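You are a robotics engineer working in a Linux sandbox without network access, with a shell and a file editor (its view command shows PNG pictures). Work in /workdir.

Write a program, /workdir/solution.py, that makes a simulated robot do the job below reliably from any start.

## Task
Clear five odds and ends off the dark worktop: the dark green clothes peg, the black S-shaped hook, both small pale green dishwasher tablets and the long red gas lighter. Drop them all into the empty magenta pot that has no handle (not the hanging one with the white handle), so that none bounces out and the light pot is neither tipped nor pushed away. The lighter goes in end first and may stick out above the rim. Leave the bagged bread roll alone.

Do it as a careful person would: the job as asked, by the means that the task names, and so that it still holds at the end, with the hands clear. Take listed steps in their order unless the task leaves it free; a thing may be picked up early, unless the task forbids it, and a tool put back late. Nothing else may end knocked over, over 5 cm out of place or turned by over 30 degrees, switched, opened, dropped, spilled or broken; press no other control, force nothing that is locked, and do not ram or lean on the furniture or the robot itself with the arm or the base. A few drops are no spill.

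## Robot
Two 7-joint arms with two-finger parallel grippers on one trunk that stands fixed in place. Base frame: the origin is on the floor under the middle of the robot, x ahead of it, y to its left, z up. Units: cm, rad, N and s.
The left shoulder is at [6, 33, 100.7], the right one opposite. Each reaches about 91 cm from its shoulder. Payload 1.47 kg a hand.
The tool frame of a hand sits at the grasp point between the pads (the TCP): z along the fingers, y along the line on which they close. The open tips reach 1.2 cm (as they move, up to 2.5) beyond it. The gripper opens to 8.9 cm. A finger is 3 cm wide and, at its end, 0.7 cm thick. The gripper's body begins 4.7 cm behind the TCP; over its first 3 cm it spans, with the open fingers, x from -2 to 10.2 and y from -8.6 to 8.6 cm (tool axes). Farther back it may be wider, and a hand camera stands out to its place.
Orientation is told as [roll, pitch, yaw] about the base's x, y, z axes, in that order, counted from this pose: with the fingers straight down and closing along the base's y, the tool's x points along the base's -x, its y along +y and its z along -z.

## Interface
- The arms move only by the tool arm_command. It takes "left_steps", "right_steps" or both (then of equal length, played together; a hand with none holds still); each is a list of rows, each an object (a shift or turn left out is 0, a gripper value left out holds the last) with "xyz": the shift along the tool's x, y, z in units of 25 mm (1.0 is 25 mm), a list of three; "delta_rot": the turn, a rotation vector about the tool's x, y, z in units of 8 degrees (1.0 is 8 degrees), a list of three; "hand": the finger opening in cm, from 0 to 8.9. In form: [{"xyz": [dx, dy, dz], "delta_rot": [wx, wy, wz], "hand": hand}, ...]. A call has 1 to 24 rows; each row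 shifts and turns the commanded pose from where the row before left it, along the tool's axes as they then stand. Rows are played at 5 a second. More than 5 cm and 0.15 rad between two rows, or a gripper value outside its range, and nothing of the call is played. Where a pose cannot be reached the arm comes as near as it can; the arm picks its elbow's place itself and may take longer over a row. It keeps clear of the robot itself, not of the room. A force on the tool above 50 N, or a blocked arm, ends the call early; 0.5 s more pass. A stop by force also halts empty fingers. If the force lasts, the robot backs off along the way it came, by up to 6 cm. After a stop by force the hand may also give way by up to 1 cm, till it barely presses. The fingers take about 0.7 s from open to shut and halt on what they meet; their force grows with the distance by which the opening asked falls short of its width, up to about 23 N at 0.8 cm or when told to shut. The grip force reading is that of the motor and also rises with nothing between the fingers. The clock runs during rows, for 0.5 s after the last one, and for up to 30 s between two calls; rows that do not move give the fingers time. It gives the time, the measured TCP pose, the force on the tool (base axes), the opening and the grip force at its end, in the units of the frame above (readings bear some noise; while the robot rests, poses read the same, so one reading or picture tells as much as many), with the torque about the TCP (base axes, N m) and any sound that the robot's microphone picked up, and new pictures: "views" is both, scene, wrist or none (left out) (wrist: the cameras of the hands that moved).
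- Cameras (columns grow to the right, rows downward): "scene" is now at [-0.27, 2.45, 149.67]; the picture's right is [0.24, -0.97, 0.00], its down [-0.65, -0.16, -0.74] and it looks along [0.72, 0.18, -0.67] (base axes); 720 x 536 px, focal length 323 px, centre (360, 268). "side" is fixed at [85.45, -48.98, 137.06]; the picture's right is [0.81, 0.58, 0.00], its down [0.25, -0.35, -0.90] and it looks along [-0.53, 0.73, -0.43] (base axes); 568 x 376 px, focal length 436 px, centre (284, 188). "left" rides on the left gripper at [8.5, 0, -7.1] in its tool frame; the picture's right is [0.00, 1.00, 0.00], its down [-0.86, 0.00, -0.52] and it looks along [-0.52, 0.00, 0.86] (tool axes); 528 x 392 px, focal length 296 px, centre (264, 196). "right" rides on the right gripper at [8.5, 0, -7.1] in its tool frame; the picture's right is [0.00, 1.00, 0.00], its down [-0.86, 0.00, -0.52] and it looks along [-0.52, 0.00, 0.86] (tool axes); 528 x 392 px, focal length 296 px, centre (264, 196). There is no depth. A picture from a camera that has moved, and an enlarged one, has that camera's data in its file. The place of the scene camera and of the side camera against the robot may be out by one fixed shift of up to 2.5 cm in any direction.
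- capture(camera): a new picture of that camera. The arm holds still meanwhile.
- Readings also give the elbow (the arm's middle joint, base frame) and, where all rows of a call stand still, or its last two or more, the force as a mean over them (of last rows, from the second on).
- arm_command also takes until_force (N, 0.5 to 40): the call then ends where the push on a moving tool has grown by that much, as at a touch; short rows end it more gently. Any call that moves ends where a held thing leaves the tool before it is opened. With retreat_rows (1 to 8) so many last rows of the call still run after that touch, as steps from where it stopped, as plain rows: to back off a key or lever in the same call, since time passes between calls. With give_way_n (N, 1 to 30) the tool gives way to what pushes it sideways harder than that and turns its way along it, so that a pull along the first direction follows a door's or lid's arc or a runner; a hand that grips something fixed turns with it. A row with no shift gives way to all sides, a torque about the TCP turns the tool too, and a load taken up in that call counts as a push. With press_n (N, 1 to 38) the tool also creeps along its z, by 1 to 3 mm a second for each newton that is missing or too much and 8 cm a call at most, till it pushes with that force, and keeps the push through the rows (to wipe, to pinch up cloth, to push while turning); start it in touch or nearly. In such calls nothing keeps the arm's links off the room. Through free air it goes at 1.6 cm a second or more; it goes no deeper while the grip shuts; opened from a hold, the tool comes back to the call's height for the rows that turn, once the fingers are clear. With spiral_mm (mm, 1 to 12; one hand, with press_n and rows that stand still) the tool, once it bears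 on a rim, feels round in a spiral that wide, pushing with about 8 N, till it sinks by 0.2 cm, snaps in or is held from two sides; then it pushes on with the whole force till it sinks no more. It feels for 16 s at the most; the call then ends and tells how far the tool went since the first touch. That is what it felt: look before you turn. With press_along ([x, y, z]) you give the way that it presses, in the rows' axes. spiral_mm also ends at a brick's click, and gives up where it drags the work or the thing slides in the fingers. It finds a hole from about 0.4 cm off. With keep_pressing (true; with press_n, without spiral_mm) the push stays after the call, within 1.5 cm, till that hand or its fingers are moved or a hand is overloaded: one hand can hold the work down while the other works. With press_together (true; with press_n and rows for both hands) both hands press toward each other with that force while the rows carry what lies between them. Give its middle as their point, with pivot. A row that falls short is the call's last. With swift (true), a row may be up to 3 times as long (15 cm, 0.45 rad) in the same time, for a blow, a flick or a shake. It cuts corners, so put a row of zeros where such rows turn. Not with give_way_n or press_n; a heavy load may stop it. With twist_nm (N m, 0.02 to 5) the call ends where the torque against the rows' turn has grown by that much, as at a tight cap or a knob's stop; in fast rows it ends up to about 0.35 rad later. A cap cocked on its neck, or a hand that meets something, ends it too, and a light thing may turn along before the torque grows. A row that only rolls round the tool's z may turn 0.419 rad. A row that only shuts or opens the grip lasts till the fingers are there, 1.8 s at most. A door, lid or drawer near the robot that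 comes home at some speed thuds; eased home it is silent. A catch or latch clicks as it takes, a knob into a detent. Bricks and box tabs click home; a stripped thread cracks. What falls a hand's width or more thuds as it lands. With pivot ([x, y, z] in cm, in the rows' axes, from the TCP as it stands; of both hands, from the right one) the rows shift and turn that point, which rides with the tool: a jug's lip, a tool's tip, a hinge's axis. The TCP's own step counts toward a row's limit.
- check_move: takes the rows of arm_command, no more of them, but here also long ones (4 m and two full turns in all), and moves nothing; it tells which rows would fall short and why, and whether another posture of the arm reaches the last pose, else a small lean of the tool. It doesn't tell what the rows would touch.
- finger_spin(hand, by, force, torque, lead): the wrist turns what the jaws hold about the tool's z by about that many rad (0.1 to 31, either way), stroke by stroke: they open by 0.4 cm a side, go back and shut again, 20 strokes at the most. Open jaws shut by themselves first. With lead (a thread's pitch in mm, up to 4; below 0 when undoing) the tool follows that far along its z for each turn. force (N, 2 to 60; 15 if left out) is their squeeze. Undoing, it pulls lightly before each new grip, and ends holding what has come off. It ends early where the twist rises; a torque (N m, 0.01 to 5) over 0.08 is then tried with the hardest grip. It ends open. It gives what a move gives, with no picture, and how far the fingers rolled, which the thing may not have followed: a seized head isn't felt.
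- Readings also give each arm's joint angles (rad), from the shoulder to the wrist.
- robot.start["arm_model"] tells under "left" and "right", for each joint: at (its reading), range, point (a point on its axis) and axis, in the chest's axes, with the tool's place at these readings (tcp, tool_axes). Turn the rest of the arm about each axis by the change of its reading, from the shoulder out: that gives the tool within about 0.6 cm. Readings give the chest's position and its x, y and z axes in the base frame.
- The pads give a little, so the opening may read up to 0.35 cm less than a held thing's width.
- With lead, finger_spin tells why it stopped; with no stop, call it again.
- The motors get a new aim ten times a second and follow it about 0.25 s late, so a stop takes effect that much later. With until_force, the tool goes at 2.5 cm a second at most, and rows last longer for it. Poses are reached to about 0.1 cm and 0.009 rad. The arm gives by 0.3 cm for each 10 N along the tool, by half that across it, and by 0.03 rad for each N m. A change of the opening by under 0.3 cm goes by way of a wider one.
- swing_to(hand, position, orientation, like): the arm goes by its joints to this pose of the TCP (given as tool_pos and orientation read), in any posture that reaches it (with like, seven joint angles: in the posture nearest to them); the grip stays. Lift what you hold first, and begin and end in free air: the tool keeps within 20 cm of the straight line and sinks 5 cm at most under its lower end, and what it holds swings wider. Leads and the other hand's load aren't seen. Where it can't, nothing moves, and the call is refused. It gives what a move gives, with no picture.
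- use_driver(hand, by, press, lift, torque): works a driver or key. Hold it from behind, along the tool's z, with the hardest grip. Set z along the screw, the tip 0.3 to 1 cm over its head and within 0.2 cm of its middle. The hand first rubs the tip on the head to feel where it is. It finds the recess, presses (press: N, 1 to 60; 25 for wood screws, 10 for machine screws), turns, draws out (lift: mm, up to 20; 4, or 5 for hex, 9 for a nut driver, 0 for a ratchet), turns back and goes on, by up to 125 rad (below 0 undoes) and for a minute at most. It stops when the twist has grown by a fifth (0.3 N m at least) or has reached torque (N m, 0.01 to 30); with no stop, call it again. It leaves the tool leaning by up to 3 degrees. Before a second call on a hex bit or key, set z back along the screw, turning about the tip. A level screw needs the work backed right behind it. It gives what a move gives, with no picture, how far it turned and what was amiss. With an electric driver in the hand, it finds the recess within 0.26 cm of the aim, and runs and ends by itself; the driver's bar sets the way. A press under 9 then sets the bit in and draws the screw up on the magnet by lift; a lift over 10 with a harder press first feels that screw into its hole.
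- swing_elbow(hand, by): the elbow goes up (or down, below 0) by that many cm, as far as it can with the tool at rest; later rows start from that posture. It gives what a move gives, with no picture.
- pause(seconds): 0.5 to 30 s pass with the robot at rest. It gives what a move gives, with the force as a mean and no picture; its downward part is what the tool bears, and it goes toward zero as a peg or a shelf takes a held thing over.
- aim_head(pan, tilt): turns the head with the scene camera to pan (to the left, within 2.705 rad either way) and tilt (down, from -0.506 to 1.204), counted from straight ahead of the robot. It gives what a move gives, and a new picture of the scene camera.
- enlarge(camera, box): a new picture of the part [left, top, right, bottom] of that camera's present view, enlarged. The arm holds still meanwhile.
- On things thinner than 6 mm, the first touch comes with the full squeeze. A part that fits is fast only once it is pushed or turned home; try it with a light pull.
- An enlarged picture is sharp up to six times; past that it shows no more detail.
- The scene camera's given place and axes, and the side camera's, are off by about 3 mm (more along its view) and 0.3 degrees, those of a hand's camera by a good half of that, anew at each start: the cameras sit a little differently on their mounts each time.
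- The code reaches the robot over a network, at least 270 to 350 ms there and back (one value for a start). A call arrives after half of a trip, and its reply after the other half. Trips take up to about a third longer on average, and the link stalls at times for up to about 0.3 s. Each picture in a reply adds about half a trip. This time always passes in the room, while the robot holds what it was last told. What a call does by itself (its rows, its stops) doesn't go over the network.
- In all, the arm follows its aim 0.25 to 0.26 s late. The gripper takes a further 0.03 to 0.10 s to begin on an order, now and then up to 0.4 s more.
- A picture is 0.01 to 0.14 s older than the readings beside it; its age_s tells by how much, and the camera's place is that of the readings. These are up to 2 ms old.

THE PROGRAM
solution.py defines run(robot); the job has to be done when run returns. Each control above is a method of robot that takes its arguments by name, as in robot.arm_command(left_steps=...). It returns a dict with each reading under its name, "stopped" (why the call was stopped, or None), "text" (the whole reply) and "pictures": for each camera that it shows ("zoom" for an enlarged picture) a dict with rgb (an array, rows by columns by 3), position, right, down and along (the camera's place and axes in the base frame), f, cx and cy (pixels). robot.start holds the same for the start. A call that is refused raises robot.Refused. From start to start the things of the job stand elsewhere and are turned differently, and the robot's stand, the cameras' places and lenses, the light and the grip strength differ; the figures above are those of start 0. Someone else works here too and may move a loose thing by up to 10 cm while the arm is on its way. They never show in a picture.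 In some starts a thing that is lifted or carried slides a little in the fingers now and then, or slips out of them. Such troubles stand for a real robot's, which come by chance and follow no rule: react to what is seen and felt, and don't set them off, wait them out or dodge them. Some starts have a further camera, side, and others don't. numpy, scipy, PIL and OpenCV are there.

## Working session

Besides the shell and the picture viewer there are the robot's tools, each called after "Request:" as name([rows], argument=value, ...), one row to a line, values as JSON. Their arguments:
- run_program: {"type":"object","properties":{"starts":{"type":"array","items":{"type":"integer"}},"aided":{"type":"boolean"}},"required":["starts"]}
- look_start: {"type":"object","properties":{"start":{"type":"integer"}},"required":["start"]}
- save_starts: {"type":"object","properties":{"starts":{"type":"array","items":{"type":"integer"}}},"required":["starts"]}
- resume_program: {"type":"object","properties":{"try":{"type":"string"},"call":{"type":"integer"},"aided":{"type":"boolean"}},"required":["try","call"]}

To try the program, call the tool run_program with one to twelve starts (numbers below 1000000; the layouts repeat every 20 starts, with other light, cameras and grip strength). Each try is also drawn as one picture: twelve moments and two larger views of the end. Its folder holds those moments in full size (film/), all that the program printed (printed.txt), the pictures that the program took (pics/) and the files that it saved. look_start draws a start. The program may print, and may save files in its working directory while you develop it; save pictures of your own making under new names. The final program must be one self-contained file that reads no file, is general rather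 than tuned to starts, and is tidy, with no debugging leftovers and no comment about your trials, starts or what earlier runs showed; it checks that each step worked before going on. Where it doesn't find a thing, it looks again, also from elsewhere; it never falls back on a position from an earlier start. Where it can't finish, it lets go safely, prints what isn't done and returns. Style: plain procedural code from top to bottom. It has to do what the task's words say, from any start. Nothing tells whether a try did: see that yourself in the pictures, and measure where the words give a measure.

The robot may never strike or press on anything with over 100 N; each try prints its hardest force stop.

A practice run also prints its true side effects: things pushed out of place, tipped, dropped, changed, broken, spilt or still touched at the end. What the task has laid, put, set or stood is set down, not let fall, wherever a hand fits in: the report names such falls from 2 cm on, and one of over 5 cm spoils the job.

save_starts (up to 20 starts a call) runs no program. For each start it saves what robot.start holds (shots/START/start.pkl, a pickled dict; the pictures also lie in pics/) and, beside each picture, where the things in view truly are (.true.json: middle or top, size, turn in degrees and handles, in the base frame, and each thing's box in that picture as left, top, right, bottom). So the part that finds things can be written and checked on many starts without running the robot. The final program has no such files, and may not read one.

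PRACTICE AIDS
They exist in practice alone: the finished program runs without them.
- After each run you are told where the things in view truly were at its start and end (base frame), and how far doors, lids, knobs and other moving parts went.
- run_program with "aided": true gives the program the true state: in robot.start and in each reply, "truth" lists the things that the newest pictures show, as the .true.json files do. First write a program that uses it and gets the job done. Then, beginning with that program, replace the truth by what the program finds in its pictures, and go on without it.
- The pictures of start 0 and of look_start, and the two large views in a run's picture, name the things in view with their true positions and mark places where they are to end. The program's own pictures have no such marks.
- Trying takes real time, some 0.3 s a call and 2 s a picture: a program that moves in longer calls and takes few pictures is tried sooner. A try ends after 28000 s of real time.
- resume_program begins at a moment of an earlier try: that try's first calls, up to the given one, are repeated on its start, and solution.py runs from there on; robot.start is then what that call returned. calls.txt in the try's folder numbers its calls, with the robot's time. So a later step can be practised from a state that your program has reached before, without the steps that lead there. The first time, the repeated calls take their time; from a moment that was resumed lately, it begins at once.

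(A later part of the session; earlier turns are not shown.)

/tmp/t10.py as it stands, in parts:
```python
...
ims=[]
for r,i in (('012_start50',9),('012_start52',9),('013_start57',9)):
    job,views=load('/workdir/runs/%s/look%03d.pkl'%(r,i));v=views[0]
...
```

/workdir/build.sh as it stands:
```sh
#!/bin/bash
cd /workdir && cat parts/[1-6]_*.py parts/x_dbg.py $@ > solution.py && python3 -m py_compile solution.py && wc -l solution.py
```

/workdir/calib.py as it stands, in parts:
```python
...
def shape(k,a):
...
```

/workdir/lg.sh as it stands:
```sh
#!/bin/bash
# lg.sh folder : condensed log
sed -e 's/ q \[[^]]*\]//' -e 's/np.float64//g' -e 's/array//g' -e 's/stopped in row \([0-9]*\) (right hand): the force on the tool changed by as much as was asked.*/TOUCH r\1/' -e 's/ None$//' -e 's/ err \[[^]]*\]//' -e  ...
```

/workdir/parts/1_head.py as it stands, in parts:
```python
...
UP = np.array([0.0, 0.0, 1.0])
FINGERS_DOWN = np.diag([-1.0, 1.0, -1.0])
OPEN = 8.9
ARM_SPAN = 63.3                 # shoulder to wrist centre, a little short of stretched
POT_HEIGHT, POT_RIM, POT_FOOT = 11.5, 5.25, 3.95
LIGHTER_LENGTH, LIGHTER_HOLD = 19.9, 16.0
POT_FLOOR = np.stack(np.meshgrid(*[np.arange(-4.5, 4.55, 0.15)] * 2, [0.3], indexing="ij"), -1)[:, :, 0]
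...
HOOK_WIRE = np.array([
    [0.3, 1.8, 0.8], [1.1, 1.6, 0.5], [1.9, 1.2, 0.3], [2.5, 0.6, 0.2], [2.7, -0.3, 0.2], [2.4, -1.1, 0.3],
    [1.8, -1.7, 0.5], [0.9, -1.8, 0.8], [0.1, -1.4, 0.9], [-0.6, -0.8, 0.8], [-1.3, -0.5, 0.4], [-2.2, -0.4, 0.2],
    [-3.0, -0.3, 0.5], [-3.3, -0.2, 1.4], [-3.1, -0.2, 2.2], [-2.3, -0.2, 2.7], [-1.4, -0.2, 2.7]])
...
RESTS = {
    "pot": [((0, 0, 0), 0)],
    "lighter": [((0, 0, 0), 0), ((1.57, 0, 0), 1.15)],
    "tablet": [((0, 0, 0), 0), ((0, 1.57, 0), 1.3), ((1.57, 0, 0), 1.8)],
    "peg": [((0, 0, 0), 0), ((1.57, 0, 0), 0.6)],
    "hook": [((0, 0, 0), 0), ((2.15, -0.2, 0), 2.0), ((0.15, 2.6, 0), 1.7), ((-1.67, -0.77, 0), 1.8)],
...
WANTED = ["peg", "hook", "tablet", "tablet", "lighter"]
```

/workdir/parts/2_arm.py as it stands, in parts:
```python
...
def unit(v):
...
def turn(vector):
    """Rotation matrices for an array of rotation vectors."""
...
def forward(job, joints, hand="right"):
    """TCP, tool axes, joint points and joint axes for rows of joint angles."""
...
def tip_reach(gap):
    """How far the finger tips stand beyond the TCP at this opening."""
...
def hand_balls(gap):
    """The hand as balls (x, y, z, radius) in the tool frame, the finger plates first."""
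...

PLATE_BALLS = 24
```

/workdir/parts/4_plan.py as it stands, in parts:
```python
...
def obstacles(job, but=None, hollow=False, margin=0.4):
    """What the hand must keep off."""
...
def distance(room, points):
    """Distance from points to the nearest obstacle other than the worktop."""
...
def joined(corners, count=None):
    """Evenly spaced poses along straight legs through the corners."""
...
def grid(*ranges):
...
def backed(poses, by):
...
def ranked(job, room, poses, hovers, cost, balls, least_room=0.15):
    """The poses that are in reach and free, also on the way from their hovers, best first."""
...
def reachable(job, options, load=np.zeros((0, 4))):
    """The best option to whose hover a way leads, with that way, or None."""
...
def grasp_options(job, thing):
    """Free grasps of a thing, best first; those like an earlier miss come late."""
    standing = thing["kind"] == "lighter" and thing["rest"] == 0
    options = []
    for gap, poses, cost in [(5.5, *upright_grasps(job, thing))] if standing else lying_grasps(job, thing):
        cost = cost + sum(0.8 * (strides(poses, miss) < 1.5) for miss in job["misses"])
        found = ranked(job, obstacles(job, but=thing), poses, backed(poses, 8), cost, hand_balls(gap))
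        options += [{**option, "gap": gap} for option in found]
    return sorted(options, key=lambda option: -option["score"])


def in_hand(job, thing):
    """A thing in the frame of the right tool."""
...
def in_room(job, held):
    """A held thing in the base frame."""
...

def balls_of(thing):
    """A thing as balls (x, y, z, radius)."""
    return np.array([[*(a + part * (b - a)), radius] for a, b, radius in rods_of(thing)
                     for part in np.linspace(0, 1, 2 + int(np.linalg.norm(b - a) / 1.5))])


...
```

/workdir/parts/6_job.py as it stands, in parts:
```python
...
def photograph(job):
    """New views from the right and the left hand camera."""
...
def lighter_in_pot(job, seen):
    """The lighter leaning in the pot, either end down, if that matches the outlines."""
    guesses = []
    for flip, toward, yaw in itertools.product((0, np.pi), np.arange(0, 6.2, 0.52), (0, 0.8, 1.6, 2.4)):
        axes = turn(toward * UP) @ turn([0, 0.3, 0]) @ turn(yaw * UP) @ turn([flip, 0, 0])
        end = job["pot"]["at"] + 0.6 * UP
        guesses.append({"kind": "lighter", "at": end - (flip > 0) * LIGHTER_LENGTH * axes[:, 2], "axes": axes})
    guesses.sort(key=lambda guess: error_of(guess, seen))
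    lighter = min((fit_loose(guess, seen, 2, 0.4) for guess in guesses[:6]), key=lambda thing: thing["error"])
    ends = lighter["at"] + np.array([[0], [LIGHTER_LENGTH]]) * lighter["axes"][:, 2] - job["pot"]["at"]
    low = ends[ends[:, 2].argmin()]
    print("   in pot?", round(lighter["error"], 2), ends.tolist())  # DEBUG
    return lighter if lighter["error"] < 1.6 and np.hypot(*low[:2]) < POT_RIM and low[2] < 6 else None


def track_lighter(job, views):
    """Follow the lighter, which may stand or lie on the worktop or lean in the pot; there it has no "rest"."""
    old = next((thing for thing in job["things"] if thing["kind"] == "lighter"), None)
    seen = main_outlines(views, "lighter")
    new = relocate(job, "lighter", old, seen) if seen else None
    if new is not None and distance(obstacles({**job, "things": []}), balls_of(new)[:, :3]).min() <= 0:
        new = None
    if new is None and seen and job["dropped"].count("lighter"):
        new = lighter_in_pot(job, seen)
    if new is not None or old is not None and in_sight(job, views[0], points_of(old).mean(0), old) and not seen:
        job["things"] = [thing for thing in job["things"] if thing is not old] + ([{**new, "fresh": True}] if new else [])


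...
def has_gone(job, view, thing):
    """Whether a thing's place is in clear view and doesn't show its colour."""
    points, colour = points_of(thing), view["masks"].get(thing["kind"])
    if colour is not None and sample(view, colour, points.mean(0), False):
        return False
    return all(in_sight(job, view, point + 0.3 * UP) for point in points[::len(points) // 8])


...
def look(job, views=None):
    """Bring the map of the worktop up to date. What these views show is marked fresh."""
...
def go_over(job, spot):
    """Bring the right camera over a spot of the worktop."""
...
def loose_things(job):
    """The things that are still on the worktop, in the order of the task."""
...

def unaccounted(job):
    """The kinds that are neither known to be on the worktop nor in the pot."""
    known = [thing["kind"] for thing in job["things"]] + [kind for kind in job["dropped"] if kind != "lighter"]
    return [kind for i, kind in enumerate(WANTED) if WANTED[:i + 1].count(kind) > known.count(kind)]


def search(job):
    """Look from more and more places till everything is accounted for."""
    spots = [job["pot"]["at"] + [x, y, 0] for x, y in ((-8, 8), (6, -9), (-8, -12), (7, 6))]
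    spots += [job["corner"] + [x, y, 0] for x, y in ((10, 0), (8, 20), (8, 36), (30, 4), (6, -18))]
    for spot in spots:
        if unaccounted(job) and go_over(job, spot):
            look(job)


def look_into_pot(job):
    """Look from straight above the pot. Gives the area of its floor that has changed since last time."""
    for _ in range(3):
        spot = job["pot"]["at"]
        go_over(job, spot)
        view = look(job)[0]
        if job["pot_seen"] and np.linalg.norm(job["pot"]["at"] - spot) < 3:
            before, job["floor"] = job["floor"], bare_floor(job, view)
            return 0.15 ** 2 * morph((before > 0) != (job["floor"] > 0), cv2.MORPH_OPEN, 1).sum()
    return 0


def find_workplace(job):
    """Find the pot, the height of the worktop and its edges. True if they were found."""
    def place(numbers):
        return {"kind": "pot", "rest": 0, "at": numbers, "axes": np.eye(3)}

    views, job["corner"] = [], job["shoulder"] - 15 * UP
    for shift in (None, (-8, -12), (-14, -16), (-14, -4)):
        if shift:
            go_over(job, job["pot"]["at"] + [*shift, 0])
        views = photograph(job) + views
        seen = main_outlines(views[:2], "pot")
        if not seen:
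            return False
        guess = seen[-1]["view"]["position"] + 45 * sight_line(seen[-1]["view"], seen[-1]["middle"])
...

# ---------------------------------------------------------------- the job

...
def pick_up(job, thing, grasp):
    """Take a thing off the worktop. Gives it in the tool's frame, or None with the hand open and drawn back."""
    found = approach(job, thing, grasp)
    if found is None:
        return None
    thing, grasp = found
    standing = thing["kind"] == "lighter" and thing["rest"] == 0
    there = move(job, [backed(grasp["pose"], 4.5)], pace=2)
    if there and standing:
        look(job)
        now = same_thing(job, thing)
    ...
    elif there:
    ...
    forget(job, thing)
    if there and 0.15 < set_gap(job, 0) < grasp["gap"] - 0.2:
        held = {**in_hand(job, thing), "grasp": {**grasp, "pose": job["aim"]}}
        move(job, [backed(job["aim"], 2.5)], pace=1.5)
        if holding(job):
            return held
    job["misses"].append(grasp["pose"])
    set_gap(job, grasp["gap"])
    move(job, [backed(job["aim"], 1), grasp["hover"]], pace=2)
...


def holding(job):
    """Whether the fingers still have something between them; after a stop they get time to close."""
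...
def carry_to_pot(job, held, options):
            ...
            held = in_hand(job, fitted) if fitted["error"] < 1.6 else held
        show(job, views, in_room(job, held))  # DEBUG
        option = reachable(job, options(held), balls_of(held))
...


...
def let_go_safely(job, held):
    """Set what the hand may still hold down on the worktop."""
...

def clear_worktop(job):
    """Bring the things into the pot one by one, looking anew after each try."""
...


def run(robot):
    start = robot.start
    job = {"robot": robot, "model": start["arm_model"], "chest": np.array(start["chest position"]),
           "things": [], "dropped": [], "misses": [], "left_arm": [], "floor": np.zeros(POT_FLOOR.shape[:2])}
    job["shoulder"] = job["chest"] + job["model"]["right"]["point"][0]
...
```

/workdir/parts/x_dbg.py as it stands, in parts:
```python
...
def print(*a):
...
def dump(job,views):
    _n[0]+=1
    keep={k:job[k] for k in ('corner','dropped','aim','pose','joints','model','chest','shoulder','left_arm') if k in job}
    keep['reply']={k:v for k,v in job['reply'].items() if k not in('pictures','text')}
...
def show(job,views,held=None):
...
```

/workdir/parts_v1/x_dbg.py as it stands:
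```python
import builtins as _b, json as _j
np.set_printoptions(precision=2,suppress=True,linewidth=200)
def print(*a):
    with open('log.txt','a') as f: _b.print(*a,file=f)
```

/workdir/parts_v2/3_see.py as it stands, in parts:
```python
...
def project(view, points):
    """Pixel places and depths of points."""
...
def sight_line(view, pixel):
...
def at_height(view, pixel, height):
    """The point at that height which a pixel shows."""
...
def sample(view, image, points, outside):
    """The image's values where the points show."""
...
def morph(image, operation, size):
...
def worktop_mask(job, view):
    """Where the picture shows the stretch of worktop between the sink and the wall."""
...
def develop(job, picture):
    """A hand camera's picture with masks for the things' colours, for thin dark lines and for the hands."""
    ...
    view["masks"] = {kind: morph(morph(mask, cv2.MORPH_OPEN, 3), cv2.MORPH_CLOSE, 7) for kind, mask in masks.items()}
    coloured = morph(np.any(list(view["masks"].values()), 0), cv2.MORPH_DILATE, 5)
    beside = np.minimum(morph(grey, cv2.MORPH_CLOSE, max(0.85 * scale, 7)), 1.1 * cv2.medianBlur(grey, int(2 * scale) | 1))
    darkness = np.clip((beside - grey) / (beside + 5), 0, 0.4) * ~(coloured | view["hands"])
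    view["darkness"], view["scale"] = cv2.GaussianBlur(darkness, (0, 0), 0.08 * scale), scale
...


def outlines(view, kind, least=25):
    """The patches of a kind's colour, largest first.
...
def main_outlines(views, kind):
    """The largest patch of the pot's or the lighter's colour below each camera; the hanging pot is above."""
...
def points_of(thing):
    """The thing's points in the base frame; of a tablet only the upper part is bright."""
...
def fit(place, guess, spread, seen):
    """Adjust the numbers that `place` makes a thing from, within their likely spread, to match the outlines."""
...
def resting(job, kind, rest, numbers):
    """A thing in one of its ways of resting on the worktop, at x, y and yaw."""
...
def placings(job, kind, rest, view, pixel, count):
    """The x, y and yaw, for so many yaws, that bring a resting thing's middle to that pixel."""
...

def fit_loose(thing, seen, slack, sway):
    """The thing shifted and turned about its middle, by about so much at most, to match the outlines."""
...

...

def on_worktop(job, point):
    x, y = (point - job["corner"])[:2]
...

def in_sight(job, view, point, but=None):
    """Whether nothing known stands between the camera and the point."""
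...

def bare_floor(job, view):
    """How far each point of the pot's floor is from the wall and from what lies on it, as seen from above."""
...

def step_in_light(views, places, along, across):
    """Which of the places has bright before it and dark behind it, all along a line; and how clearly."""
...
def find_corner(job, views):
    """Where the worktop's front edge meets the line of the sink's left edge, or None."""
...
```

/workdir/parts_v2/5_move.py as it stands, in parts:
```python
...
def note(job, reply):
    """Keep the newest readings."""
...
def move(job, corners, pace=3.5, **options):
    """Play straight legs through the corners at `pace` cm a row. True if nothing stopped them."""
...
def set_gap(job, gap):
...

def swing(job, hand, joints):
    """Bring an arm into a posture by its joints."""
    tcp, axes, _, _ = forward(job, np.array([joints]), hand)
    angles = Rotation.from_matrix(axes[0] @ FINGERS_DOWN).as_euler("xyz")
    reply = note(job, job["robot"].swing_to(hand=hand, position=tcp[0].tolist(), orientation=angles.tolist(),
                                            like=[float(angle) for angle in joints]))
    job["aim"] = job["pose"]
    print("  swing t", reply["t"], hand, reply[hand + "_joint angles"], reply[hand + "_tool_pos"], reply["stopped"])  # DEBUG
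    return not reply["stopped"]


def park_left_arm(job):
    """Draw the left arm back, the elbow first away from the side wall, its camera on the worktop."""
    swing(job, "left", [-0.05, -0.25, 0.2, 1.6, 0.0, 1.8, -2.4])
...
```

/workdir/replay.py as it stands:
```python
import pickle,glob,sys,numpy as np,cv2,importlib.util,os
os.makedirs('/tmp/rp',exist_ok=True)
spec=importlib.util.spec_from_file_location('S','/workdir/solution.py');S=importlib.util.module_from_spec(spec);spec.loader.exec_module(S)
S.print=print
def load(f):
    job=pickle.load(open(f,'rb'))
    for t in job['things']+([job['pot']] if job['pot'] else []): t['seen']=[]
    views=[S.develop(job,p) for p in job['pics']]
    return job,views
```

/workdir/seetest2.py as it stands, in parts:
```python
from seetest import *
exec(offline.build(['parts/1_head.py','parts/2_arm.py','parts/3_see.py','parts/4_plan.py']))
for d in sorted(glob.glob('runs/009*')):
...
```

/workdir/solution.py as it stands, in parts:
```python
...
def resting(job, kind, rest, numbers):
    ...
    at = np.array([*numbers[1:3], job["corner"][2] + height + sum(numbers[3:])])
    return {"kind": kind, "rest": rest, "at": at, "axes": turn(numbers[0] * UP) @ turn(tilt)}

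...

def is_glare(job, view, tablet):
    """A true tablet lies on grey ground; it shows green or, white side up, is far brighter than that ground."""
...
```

View /tmp/m.jpg

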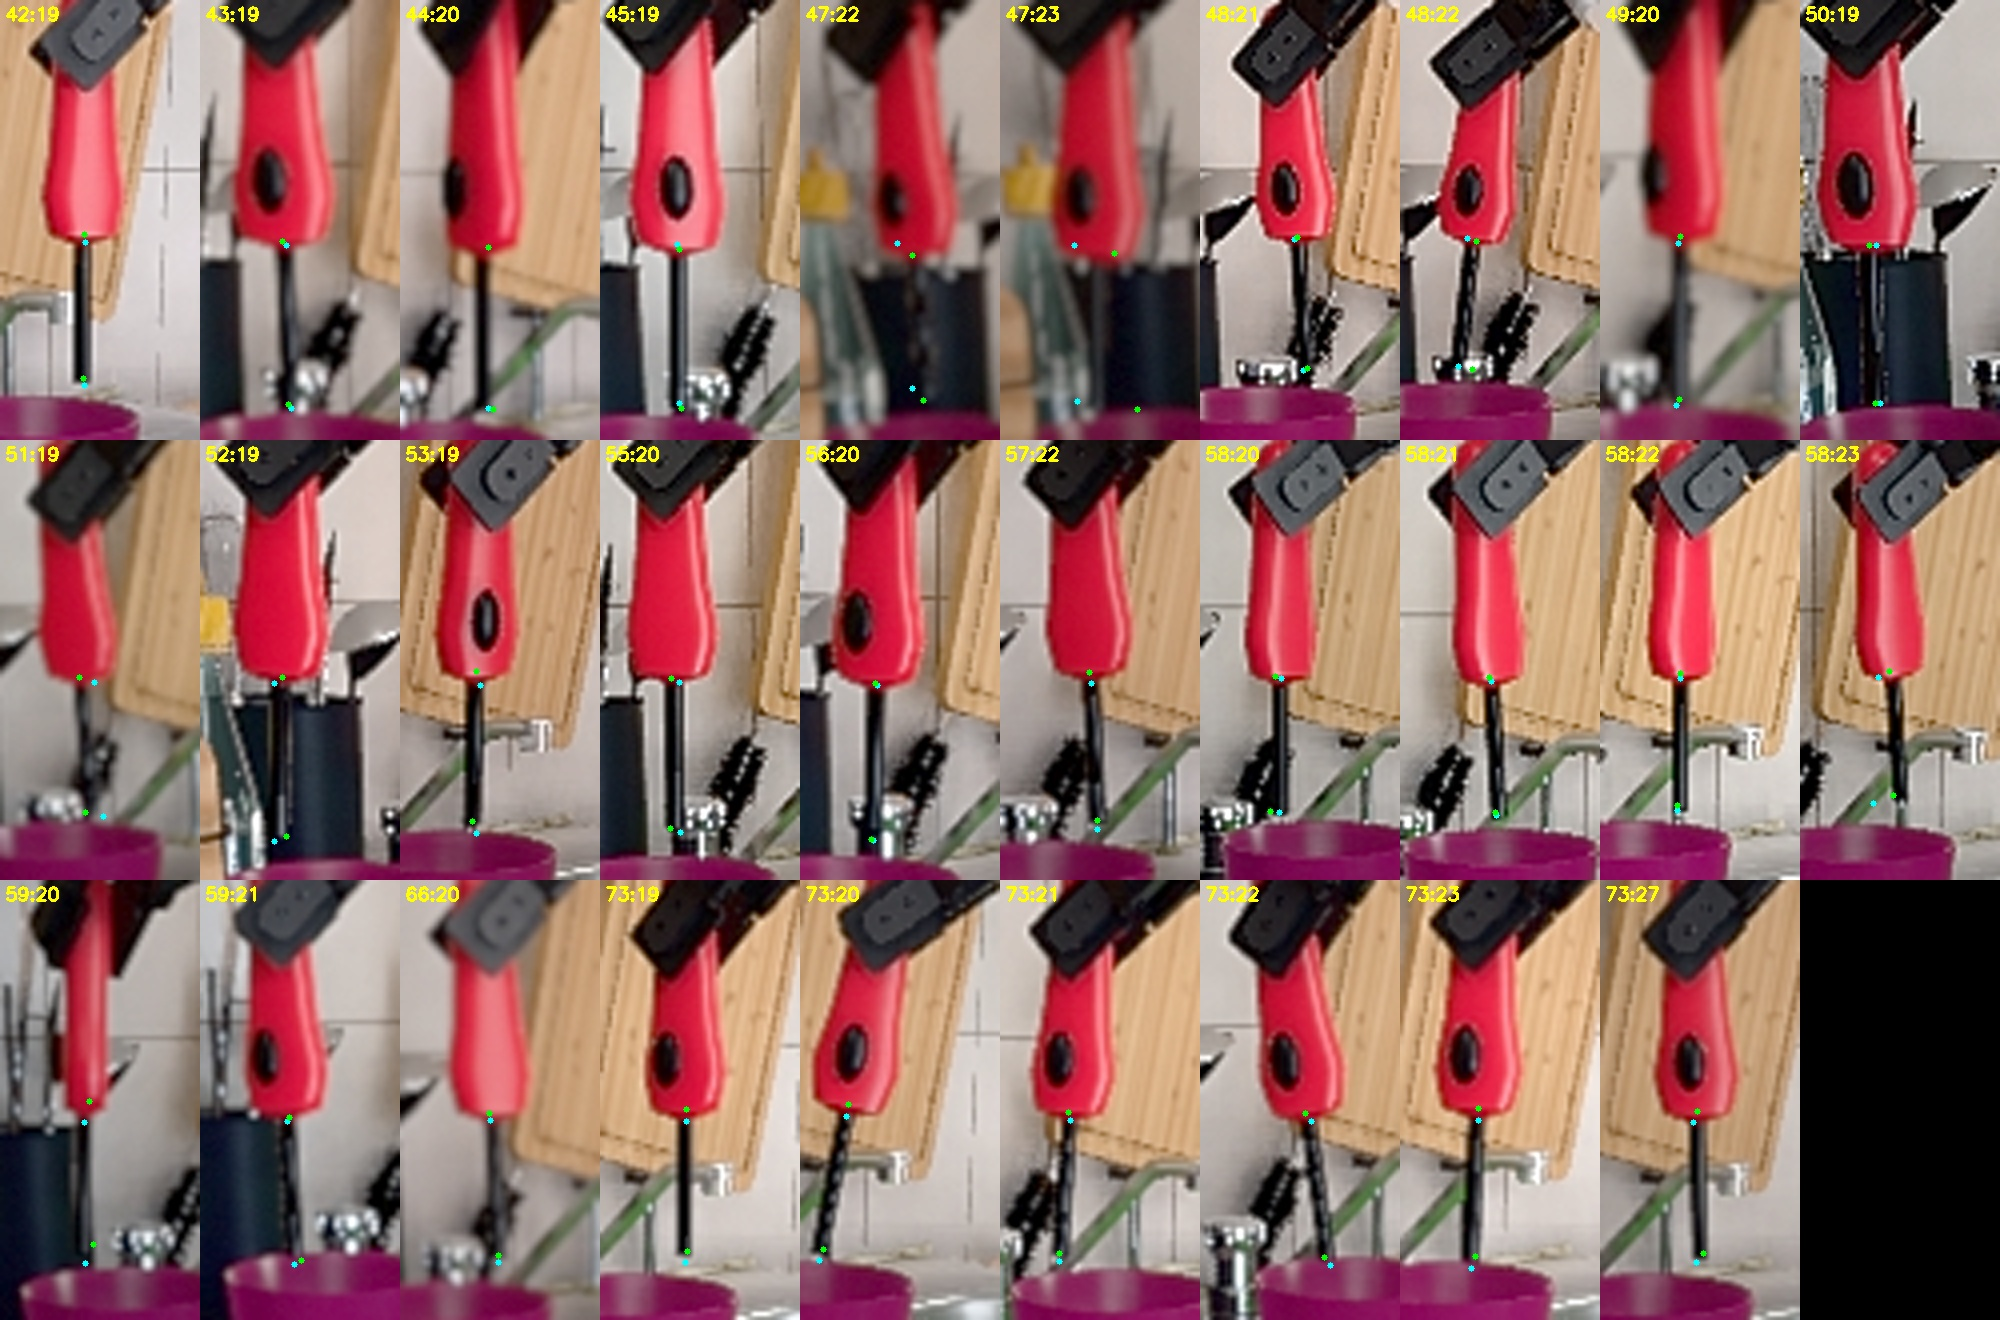

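```bash
cd /workdir && sed -i "s/(('012_start50',9),('012_start52',9),('013_start57',9))/(('013_start57',9),)/" /tmp/t10.py && python3 /tmp/t10.py && ./lg.sh 013_start57 | grep -A8 "== hook" | grep -vE '^ mv|^ gap' | cut -c1-200 | head -12
```

```text
== hook [54.14 0.46 86.52] [54.28 -2.44 89.22 -1.59 0. -0. ] 2.5 1.93
 look9 pot [66.34 3.05 86.42] True 0.63 tab r0 [55.3 14.4] y-9 e0.26 | lig* r0 [76.6 -9.2] y-139 e0.33 | tab* r0 [ 63.7 -12.1] y142 e0.33
 at hover None
 look10 pot [66.34 3.05 86.4 ] True 0.67 lig* r0 [76.7 -9.2] y40 e0.45 | hoo* r0 [54. 0.5] y89 e0.00 | tab* r0 [ 63.7 -12.1] y-37 e0.32 | tab* r0 [55.3 14.4] y170 e0.27
== hook [54.03 0.48 86.52] [54.23 -2.42 89.22 -1.57 0. -0. ] 2.5 1.93
 look11 pot [66.27 3.07 86.44] True 0.96 tab r0 [55.3 14.4] y170 e0.27 | lig* r0 [76.6 -9.2] y-138 e0.45 | hoo* r0 [54.1 0.4] y88 e0.00 | tab* r0 [ 63.7 -12.1] y142 e0.32
 at hover (True, (0.07)) (([54.21, -2.47, 89.22, -1.59, 0. , -0. ]), (2.5), (1.93))
```

View /tmp/m.jpg

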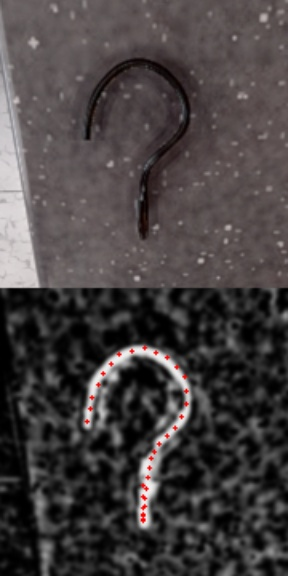

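```bash
cd /workdir && cat > /tmp/t11.py <<'EOF'
import sys,re; sys.path.insert(0,'/workdir')
from replay import *
from multiprocessing import Pool
def one(d):
    L=open(d+'/log.txt').read().split('\n');out=[];last=None;first=True;n=0
    for l in L:
        m=re.match(r' look(\d+) pot \[(.*?)\]',l)
        if m: last=(int(m.group(1)),np.array(m.group(2).split(),float))
        if l.startswith('==') and first or l.startswith('  change'):
            first=False
            job=pickle.load(open(d+'/look%03d.pkl'%last[0],'rb'));job['pot']['at']=last[1]
            v=S.develop(job,job['pics'][0])
            drops=re.findall(r"'(\w+)'",l) if 'change' in l else []
            pts=last[1]+S.POT_FLOOR+S.UP
            rgb=np.stack([S.sample(v,cv2.GaussianBlur(v['rgb'][:,:,c],(0,0),.7),pts,0) for c in range(3)],-1).astype('f4')
            bright=np.median(v['light'][v['masks']['pot']])*255
            out.append((d[-7:],last[0],drops[-1] if len(drops)>n else 'none',rgb/bright));n=len(drops)
    return out
R=Pool(2).map(one,sorted(glob.glob('/workdir/runs/01[1-3]_*')))
pickle.dump(R,open('/tmp/pots.pkl','wb'))
EOF
python3 /tmp/t11.py; cat > /tmp/t12.py <<'EOF'
import pickle,numpy as np,cv2,collections
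R=pickle.load(open('/tmp/pots.pkl','rb'))
y,x=np.mgrid[-4.5:4.55:.15,-4.5:4.55:.15];inside=np.hypot(x,y)<4.2
k=cv2.getStructuringElement(cv2.MORPH_ELLIPSE,(5,5))
for th in (.2,.3):
    D=collections.defaultdict(list)
    for run in R:
        for a,b in zip(run,run[1:]):
            d=np.maximum(b[3]-cv2.dilate(a[3],k),cv2.erode(a[3],k)-b[3]).max(-1)
            D[b[2]].append((round(float(((d>th)&inside).sum()*.0225),2),b[0][-2:],b[1]))
    for kind,v in D.items(): print(th,kind,len(v),sorted(v)[:4] if kind!='none' else sorted(v)[-5:], 'median',np.median([q[0] for q in v]))
EOF
python3 /tmp/t12.py
```

```text
0.2 peg 20 [(13.95, '45', 7), (14.04, '48', 7), (14.04, '56', 7), (14.06, '50', 7)] median 15.535
0.2 hook 19 [(0.11, '54', 11), (2.05, '47', 10), (4.84, '55', 10), (5.44, '44', 10)] median 6.61
0.2 tablet 38 [(4.86, '58', 17), (6.97, '43', 13), (7.36, '66', 17), (7.79, '42', 13)] median 13.715
0.2 lighter 18 [(7.33, '51', 20), (7.58, '56', 21), (7.81, '45', 20), (8.03, '55', 21)] median 18.674999999999997
0.2 none 1 [(1.35, '73', 24)] median 1.35
0.3 peg 20 [(11.14, '53', 7), (11.32, '45', 7), (11.38, '55', 7), (11.43, '50', 7)] median 12.06
0.3 hook 19 [(0.0, '54', 11), (0.81, '47', 10), (2.41, '55', 10), (2.68, '57', 13)] median 3.69
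0.3 tablet 38 [(4.37, '58', 17), (5.94, '43', 13), (5.94, '66', 17), (6.75, '59', 13)] median 12.365
0.3 lighter 18 [(6.25, '51', 20), (6.91, '56', 21), (7.02, '45', 20), (7.67, '55', 21)] median 17.145000000000003
0.3 none 1 [(1.03, '73', 24)] median 1.03
```

```bash
cd /workdir && cp -r parts parts_v3 && python3 - <<'EOF'
import re
def sub(path,old,new,count=1):
    s=open(path).read()
    assert s.count(old)>=1,(path,old[:60])
    open(path,'w').write(s.replace(old,new,count))
def between(path,a,b,new):
    s=open(path).read();i=s.index(a);j=s.index(b,i)
    open(path,'w').write(s[:i]+new+s[j:])

P='parts/3_see.py'
sub(P,'''    coloured = morph(np.any(list(view["masks"].values()), 0), cv2.MORPH_DILATE, 5)
''','''    view["coloured"] = morph(np.any(list(view["masks"].values()), 0), cv2.MORPH_DILATE, 5)
''')
sub(P,'''~(coloured | view["hands"])''','''~(view["coloured"] | view["hands"])''')
sub(P,'''    return {"kind": kind, "rest": rest, "at": at, "axes": turn(numbers[0] * UP) @ turn(tilt)}''',
'''    return {"kind": kind, "rest": rest, "numbers": numbers, "at": at, "axes": turn(numbers[0] * UP) @ turn(tilt)}''')
between(P,'def fit_loose','def on_worktop','''def fit_leaning(guess, seen):
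    """The lighter shifted and turned freely about its middle to match the outlines."""
    middle = points_of(guess).mean(0)

    def place(numbers):
        spin = turn(numbers[3:])
        return {**guess, "at": middle + numbers[:3] + spin @ (guess["at"] - middle), "axes": spin @ guess["axes"]}

    return fit(place, np.zeros(6), np.repeat([2, 0.4], 3), seen)


def fit_held(job, held, views):
    """The held lighter slid and swivelled between the pads to match the views."""
    def place(numbers):
        spin = turn([0, numbers[2], 0])
        return in_room(job, {**held, "at": spin @ held["at"] + [numbers[0], 0, numbers[1]], "axes": spin @ held["axes"]})

    seen = []
    for view in views:
        middle = project(view, points_of(in_room(job, held)).mean(0))[0]
        seen += sorted(outlines(view, "lighter", 120), key=lambda outline: np.linalg.norm(outline["middle"] - middle))[:1]
    fitted = fit(place, np.zeros(3), np.array([0.4, 0.4, 0.15]), seen) if seen else None
    print("   held", len(seen), fitted and (round(fitted["error"], 2), fitted["at"] - in_room(job, held)["at"]))  # DEBUG
    return in_hand(job, fitted) if fitted and fitted["error"] < 2 else held


''')
between(P,'def in_sight','def is_glare','''def in_sight(job, view, points, but=None):
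    """Whether the camera looks well down on a point, or on each of many, with nothing known in between."""
    lines = points + np.multiply.outer(np.linspace(0, 0.9, 60), view["position"] - points)
    tall = [thing for thing in job["things"] if thing["kind"] == "lighter" and thing is not but]
    room = obstacles({**job, "things": tall, "left_arm": []}, margin=-0.2)
    steep = unit(view["position"] - points)[..., 2] > 0.42
    return steep & ~sample(view, view["hands"], points, True) & (distance(room, lines).min(0) > 0)


def darkness_at(view, pixels):
    return map_coordinates(view["darkness"], [pixels[..., 1], pixels[..., 0]], order=1)


def hook_guesses(job, view):
    """Ways of resting and rough placings for the hook: where it was, and where thin dark lines crowd."""
    guesses = [(old["rest"], old["numbers"]) for old in job["things"] if old["kind"] == "hook"]
    crowd = cv2.GaussianBlur(np.float32(view["darkness"] > 0.2), (0, 0), 1.5 * view["scale"]) * worktop_mask(job, view)
    peaks = np.argwhere((crowd > 0.03) & (crowd == cv2.dilate(crowd, np.ones((31, 31)))))[:, ::-1]
    peaks = [peak for peak in peaks if in_sight(job, view, at_height(view, peak, job["corner"][2] + 1))]
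    shifts = np.stack(grid(*[np.linspace(-2.2, 2.2, 21) * view["scale"]] * 2), 1)
    for peak in sorted(peaks, key=lambda peak: -crowd[peak[1], peak[0]])[:4]:
        for rest in range(len(RESTS["hook"])):
            hooks = [resting(job, "hook", rest, guess) for guess in placings(job, "hook", rest, view, peak, 48)]
            wires = np.array([project(view, points_of(hook))[0] for hook in hooks])
            scores = darkness_at(view, wires[:, None] + shifts[:, None]).mean(-1)
            yaw, shift = np.unravel_index(scores.argmax(), scores.shape)
            guesses.append((rest, placings(job, "hook", rest, view, peak + shifts[shift], 48)[yaw]))
    return guesses


def find_hook(job, view):
    """The hook where its wire best follows thin dark lines on the worktop, in a list of one or none."""
    def wire(numbers, rest):
        return project(view, points_of(resting(job, "hook", rest, numbers)))[0]

    def lightness(numbers, rest):
        return 0.5 - darkness_at(view, wire(numbers, rest))

    fits = []
    for rest, guess in hook_guesses(job, view):
        numbers = least_squares(lightness, guess, x_scale=[0.4, 1, 1], max_nfev=20, args=[rest]).x
        hook, pixels = resting(job, "hook", rest, numbers), wire(numbers, rest)
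        dark, points = darkness_at(view, pixels), points_of(hook)
        clear = in_sight(job, view, points) & ~sample(view, view["coloured"], points, True)
        if on_worktop(job, hook["at"]) and clear.mean() > 0.75 and (dark[clear] > 0.16).mean() > 0.88:
            length = np.linalg.norm(np.diff(pixels[:len(HOOK_WIRE)], axis=0), axis=1).sum()
            fits.append(((dark - 0.12).mean() * length, hook))
    return [max(fits, key=lambda pair: pair[0])[1]] if fits else []


''')
between(P,'def bare_floor','def step_in_light','''def inside_of_pot(job, view):
    """The colours over the pot's floor as seen from above, in units of the pot's own brightness."""
    smooth = cv2.GaussianBlur(view["rgb"].astype(np.float32) / 255, (0, 0), 0.7)
    colours = [sample(view, channel, job["pot"]["at"] + POT_FLOOR + UP, 0) for channel in np.moveaxis(smooth, -1, 0)]
    return np.stack(colours, -1) / np.median(view["light"][view["masks"]["pot"]])


def changed_area(before, after):
    """Over what area of the pot's floor the colour is unlike any that was close by before."""
    near = cv2.getStructuringElement(cv2.MORPH_ELLIPSE, (5, 5))
    step = np.maximum(after - cv2.dilate(before, near), cv2.erode(before, near) - after).max(-1)
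    return 0.15 ** 2 * ((step > 0.2) & (np.linalg.norm(POT_FLOOR, axis=-1) < 4.2)).sum()


def bare_floor(job, view):
    """How far each point of the pot's floor is from the wall and from what lies on it, as seen from above."""
    bright = np.median(view["light"][view["masks"]["pot"]])
    bare = sample(view, view["magenta"] & (view["light"] > 0.4 * bright), job["pot"]["at"] + POT_FLOOR, False)
    return 0.15 * distance_transform_edt(bare & (np.linalg.norm(POT_FLOOR, axis=-1) < POT_FOOT - 0.1))


''')

P='parts/2_arm.py'
sub(P,'''PLATE_BALLS = 24
''','''def jaw_balls(gap):
    """The space that the fingers close over, as balls in the tool frame."""
    across = np.linspace(-gap / 2, gap / 2, int(gap) + 3)[1:-1]
    return np.array([(x, y, tip_reach(gap) - z, 0.45) for x in (-1, 0, 1) for y in across for z in (0.6, 2.2)])
''')
sub('parts/1_head.py','OPEN = 8.9\n','OPEN = 8.9\nPLATE_BALLS = 24                # how many of the hand\'s balls make up the finger plates\n')

P='parts/4_plan.py'
sub(P,'''        found = ranked(job, obstacles(job, but=thing), poses, backed(poses, 8), cost, hand_balls(gap))
''','''        balls = np.concatenate([hand_balls(gap), jaw_balls(gap)])
        found = ranked(job, obstacles(job, but=thing), poses, backed(poses, 8), cost, balls)
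''')
sub(P,'''def balls_of(thing):''','''def seated(held, gap):
    """The held lighter as the pads turn it: square to them and midway between them."""
    hold = -held["at"] @ held["axes"][:, 2]
    shaft = unit(held["axes"][:, 2] * [1, 0, 1])
    broad = np.cross([0, 1, 0], shaft) if gap < 2.35 else np.array([0.0, 1.0, 0.0])
    at = (held["at"] + hold * held["axes"][:, 2]) * [1, 0, 1] - hold * shaft
    return {**held, "at": at, "axes": np.stack([broad, np.cross(shaft, broad), shaft], 1)}


def balls_of(thing):''')

P='parts/6_job.py'
sub(P,'fit_loose(guess, seen, 2, 0.4)','fit_leaning(guess, seen)')
sub(P,'''    if new is None and seen and job["dropped"].count("lighter"):''','''    if new is None and seen and "lighter" in job["lifted"]:''')
sub(P,'''    return all(in_sight(job, view, point + 0.3 * UP) for point in points[::len(points) // 8])''','''    return in_sight(job, view, points + 0.3 * UP).all()''')
between(P,'def unaccounted','# ---------------------------------------------------------------- the job','''def unaccounted(job):
    """The kinds that are neither known to be on the worktop nor in the pot."""
    known = [thing["kind"] for thing in job["things"]] + job["dropped"]
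    return [kind for i, kind in enumerate(WANTED) if WANTED[:i + 1].count(kind) > known.count(kind)]


def search(job):
    """Look from more and more places till everything is accounted for, unless that was just done in vain."""
    if job["searched"] == (unaccounted(job), len(loose_things(job))):
        return
    spots = [job["pot"]["at"] + [x, y, 0] for x, y in ((-8, 8), (6, -9), (-8, -12), (7, 6))]
    spots += [job["corner"] + [x, y, 0] for x, y in ((10, 0), (8, 20), (8, 36), (30, 4), (6, -18))]
    for spot in spots:
        if unaccounted(job) and go_over(job, spot):
            look(job)
    job["searched"] = (unaccounted(job), len(loose_things(job)))


def look_into_pot(job):
    """Look from straight above the pot. True if something has come into it since last time."""
    for _ in range(3):
        spot = job["pot"]["at"]
        go_over(job, spot)
        view = look(job)[0]
        if job["pot_seen"] and view["masks"]["pot"].any() and np.linalg.norm(job["pot"]["at"] - spot) < 3:
            before, job["inside"], job["floor"] = job["inside"], inside_of_pot(job, view), bare_floor(job, view)
            print("  change", before is not None and changed_area(before, job["inside"]))  # DEBUG
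            return before is not None and changed_area(before, job["inside"]) > 1
    return False


def sight_pot(job):
    """Place the pot by the two hand cameras alone, tilting the right hand till it shows. Gives the views, or None."""
    def place(numbers):
        return {"kind": "pot", "rest": 0, "at": numbers, "axes": np.eye(3)}

    here = job["aim"]
    for tilt in ((0, 0), (0.3, 0), (-0.3, 0), (0, -0.3)):
        if any(tilt):
            move(job, [here + [0, 0, 0, 0, *tilt]])
        views = photograph(job)
        seen = main_outlines(views, "pot")
        if seen:
            guess = seen[-1]["view"]["position"] + 45 * sight_line(seen[-1]["view"], seen[-1]["middle"])
            job["pot"] = fit(place, guess, 100, seen)
            return views
    return None


def find_workplace(job):
    """Find the pot, the height of the worktop and its edges. True if they were found."""
    views, job["corner"] = [], job["shoulder"] - 15 * UP
    for shift in (None, (-8, -12), (-14, -16), (-14, -4)):
        if shift:
            go_over(job, job["pot"]["at"] + [*shift, 0])
        new = sight_pot(job)
        if new is None:
            return False
        views += new[:1] if shift else []
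        # Till the edges are seen, the kitchen is taken to be as near to the pot as it can be.
        job["corner"] = job["pot"]["at"] - [19, 19, 0]
        corner = find_corner(job, views) if views else None
        print("pot", job["pot"]["at"], job["pot"]["error"], "corner", corner)  # DEBUG
        if corner is not None and job["pot"]["error"] < 1.3:
            job["corner"] = corner
            look(job)
            return True
    return False


''')
sub(P,'''        held = {**in_hand(job, thing), "grasp": {**grasp, "pose": job["aim"]}}
        move(job, [backed(job["aim"], 2.5)], pace=1.5)
        if holding(job):
            return held
''','''        held = {**in_hand(job, thing), "grasp": {**grasp, "pose": job["aim"]}}
        job["lifted"].append(held["kind"])
        move(job, [backed(job["aim"], 2.5)], pace=1.5)
        if holding(job):
            return seated(held, job["reply"]["right_finger_gap"]) if held["kind"] == "lighter" else held
''')
between(P,'        seen = main_outlines(views, "lighter")\n        if held["kind"]','        show(job, views, in_room','''        if held["kind"] == "lighter":
            held = fit_held(job, held, views)
''')
between(P,'def clear_worktop','def run(robot)','''def next_grasp(job):
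    """The next thing that can be taken and its grasp, or None. The lighter and what was often missed come late."""
    def lateness(thing):
        misses = sum(np.linalg.norm((miss[:3] - thing["at"])[:2]) < 6 for miss in job["misses"])
        return misses // 3 + 1.5 * (thing["kind"] == "lighter")

    for thing in sorted(loose_things(job), key=lateness):
        grasp = reachable(job, grasp_options(job, thing))
        if grasp:
            print("==", thing["kind"], thing["at"], grasp["pose"], grasp["gap"], round(grasp["clear"], 2))  # DEBUG
            return thing, grasp
    return None


def clear_worktop(job):
    """Bring the things into the pot one by one, looking anew after each try."""
    search(job)
    look_into_pot(job)
    for _ in range(18):
        if all(thing["kind"] == "lighter" for thing in loose_things(job)):
            search(job)
        plan = next_grasp(job)
        if plan is None:
            return
        held = pick_up(job, *plan)
        if held is None:
            go_over(job, plan[0]["at"] * [1, 1, 0] + job["corner"] * UP)
            look(job)
            continue
        deliver = stand_in_pot if held["kind"] == "lighter" else drop_in_pot
        if not deliver(job, held):
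            let_go_safely(job, held)
        if look_into_pot(job) and held["kind"] != "lighter":
            job["dropped"].append(held["kind"])


''')
sub(P,'''           "things": [], "dropped": [], "misses": [], "left_arm": [], "floor": np.zeros(POT_FLOOR.shape[:2])}''',
'''           "things": [], "lifted": [], "dropped": [], "misses": [], "left_arm": [], "searched": None,
           "inside": None, "floor": np.zeros(POT_FLOOR.shape[:2])}''')
P='parts/5_move.py'
between(P,'def swing(job','def park_left_arm','''def swing(job, hand, joints):
    """Bring an arm into a posture by its joints. True if it got there."""
    tcp, axes, _, _ = forward(job, np.array([joints]), hand)
    angles = Rotation.from_matrix(axes[0] @ FINGERS_DOWN).as_euler("xyz")
    try:
        reply = job["robot"].swing_to(hand=hand, position=tcp[0].tolist(), orientation=angles.tolist(), like=joints)
    except job["robot"].Refused:
        return False
    print("  swing t", reply["t"], hand, reply[hand + "_joint angles"], reply[hand + "_tool_pos"], reply["stopped"])  # DEBUG
    return not note(job, reply)["stopped"]


''')
sub('parts/x_dbg.py',"('corner','dropped',","('corner','dropped','lifted',")
EOF
./build.sh && python3 -m pyflakes solution.py 2>/dev/null | head; cat > /tmp/t13.py <<'EOF'
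import sys,time; sys.path.insert(0,'/workdir')
from replay import *
for r,i in (('013_start57',9),('013_start54',5),('013_start54',6),('013_start54',4),('013_start54',11),('011_start44',9),('012_start51',12),('012_start53',10),('011_start47',7)):
    job,views=load('/workdir/runs/%s/look%03d.pkl'%(r,i))
    job['things']=[t for t in job['things'] if t['kind']!='hook']
    t0=time.time();h=S.find_hook(job,views[0])
    print(r,i,[(t['rest'],t['at'].round(1)) for t in h],round(time.time()-t0,2))
EOF
python3 /tmp/t13.py
```

```text
1353 solution.py
013_start57 9 [(0, array([54.1,  0.4, 86.5]))] 1.37
013_start54 5 [] 2.35
013_start54 6 [] 2.03
013_start54 4 [(0, array([49. ,  0.5, 86.3]))] 2.16
013_start54 11 [(0, array([51.5, -3.9, 86.5]))] 2.14
011_start44 9 [] 2.15
012_start51 12 [] 1.53
012_start53 10 [(0, array([57.7, -3.2, 86.5]))] 1.64
011_start47 7 [(0, array([54.2,  0.6, 86.8]))] 0.57
```

```bash
cd /workdir && sed -i 's/            wires = np.array(\[project(view, points_of(hook))\[0\] for hook in hooks\])/            wires = np.array([project(view, points_of(hook)[:len(HOOK_WIRE)])[0] for hook in hooks])/' parts/3_see.py && cat > t_slip.py <<'EOF'


_move=move
_slip={'n':0,'rng':None,'done':[]}
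def move(job,corners,pace=3.5,**options):
    if pace==2.5 and job['lifted'] and _slip['done'].count(job['lifted'][-1])<WANTED.count(job['lifted'][-1]) and job['lifted'][-1] in SLIP_KINDS:
        _slip['rng']=_slip['rng'] or np.random.default_rng(int(abs(job['pot']['at'][0])*1e5))
        _slip['done'].append(job['lifted'][-1])
        path=joined([job['aim'],*corners],20)
        k=int(_slip['rng'].integers(1,17))
        _move(job,list(path[:k+1:2]),pace)
        print('SLIP',job['lifted'][-1],k,job['pose'])
        set_gap(job,job['reply']['right_finger_gap']+1.5);set_gap(job,0)
        return False
    return _move(job,corners,pace,**options)
SLIP_KINDS=('peg','hook','tablet','lighter')
EOF
./build.sh t_slip.py && python3 /tmp/t13.py | head -3
```

```text
1369 solution.py
013_start57 9 [(0, array([54.1,  0.4, 86.5]))] 0.9
013_start54 5 [] 0.85
013_start54 6 [] 0.81
```

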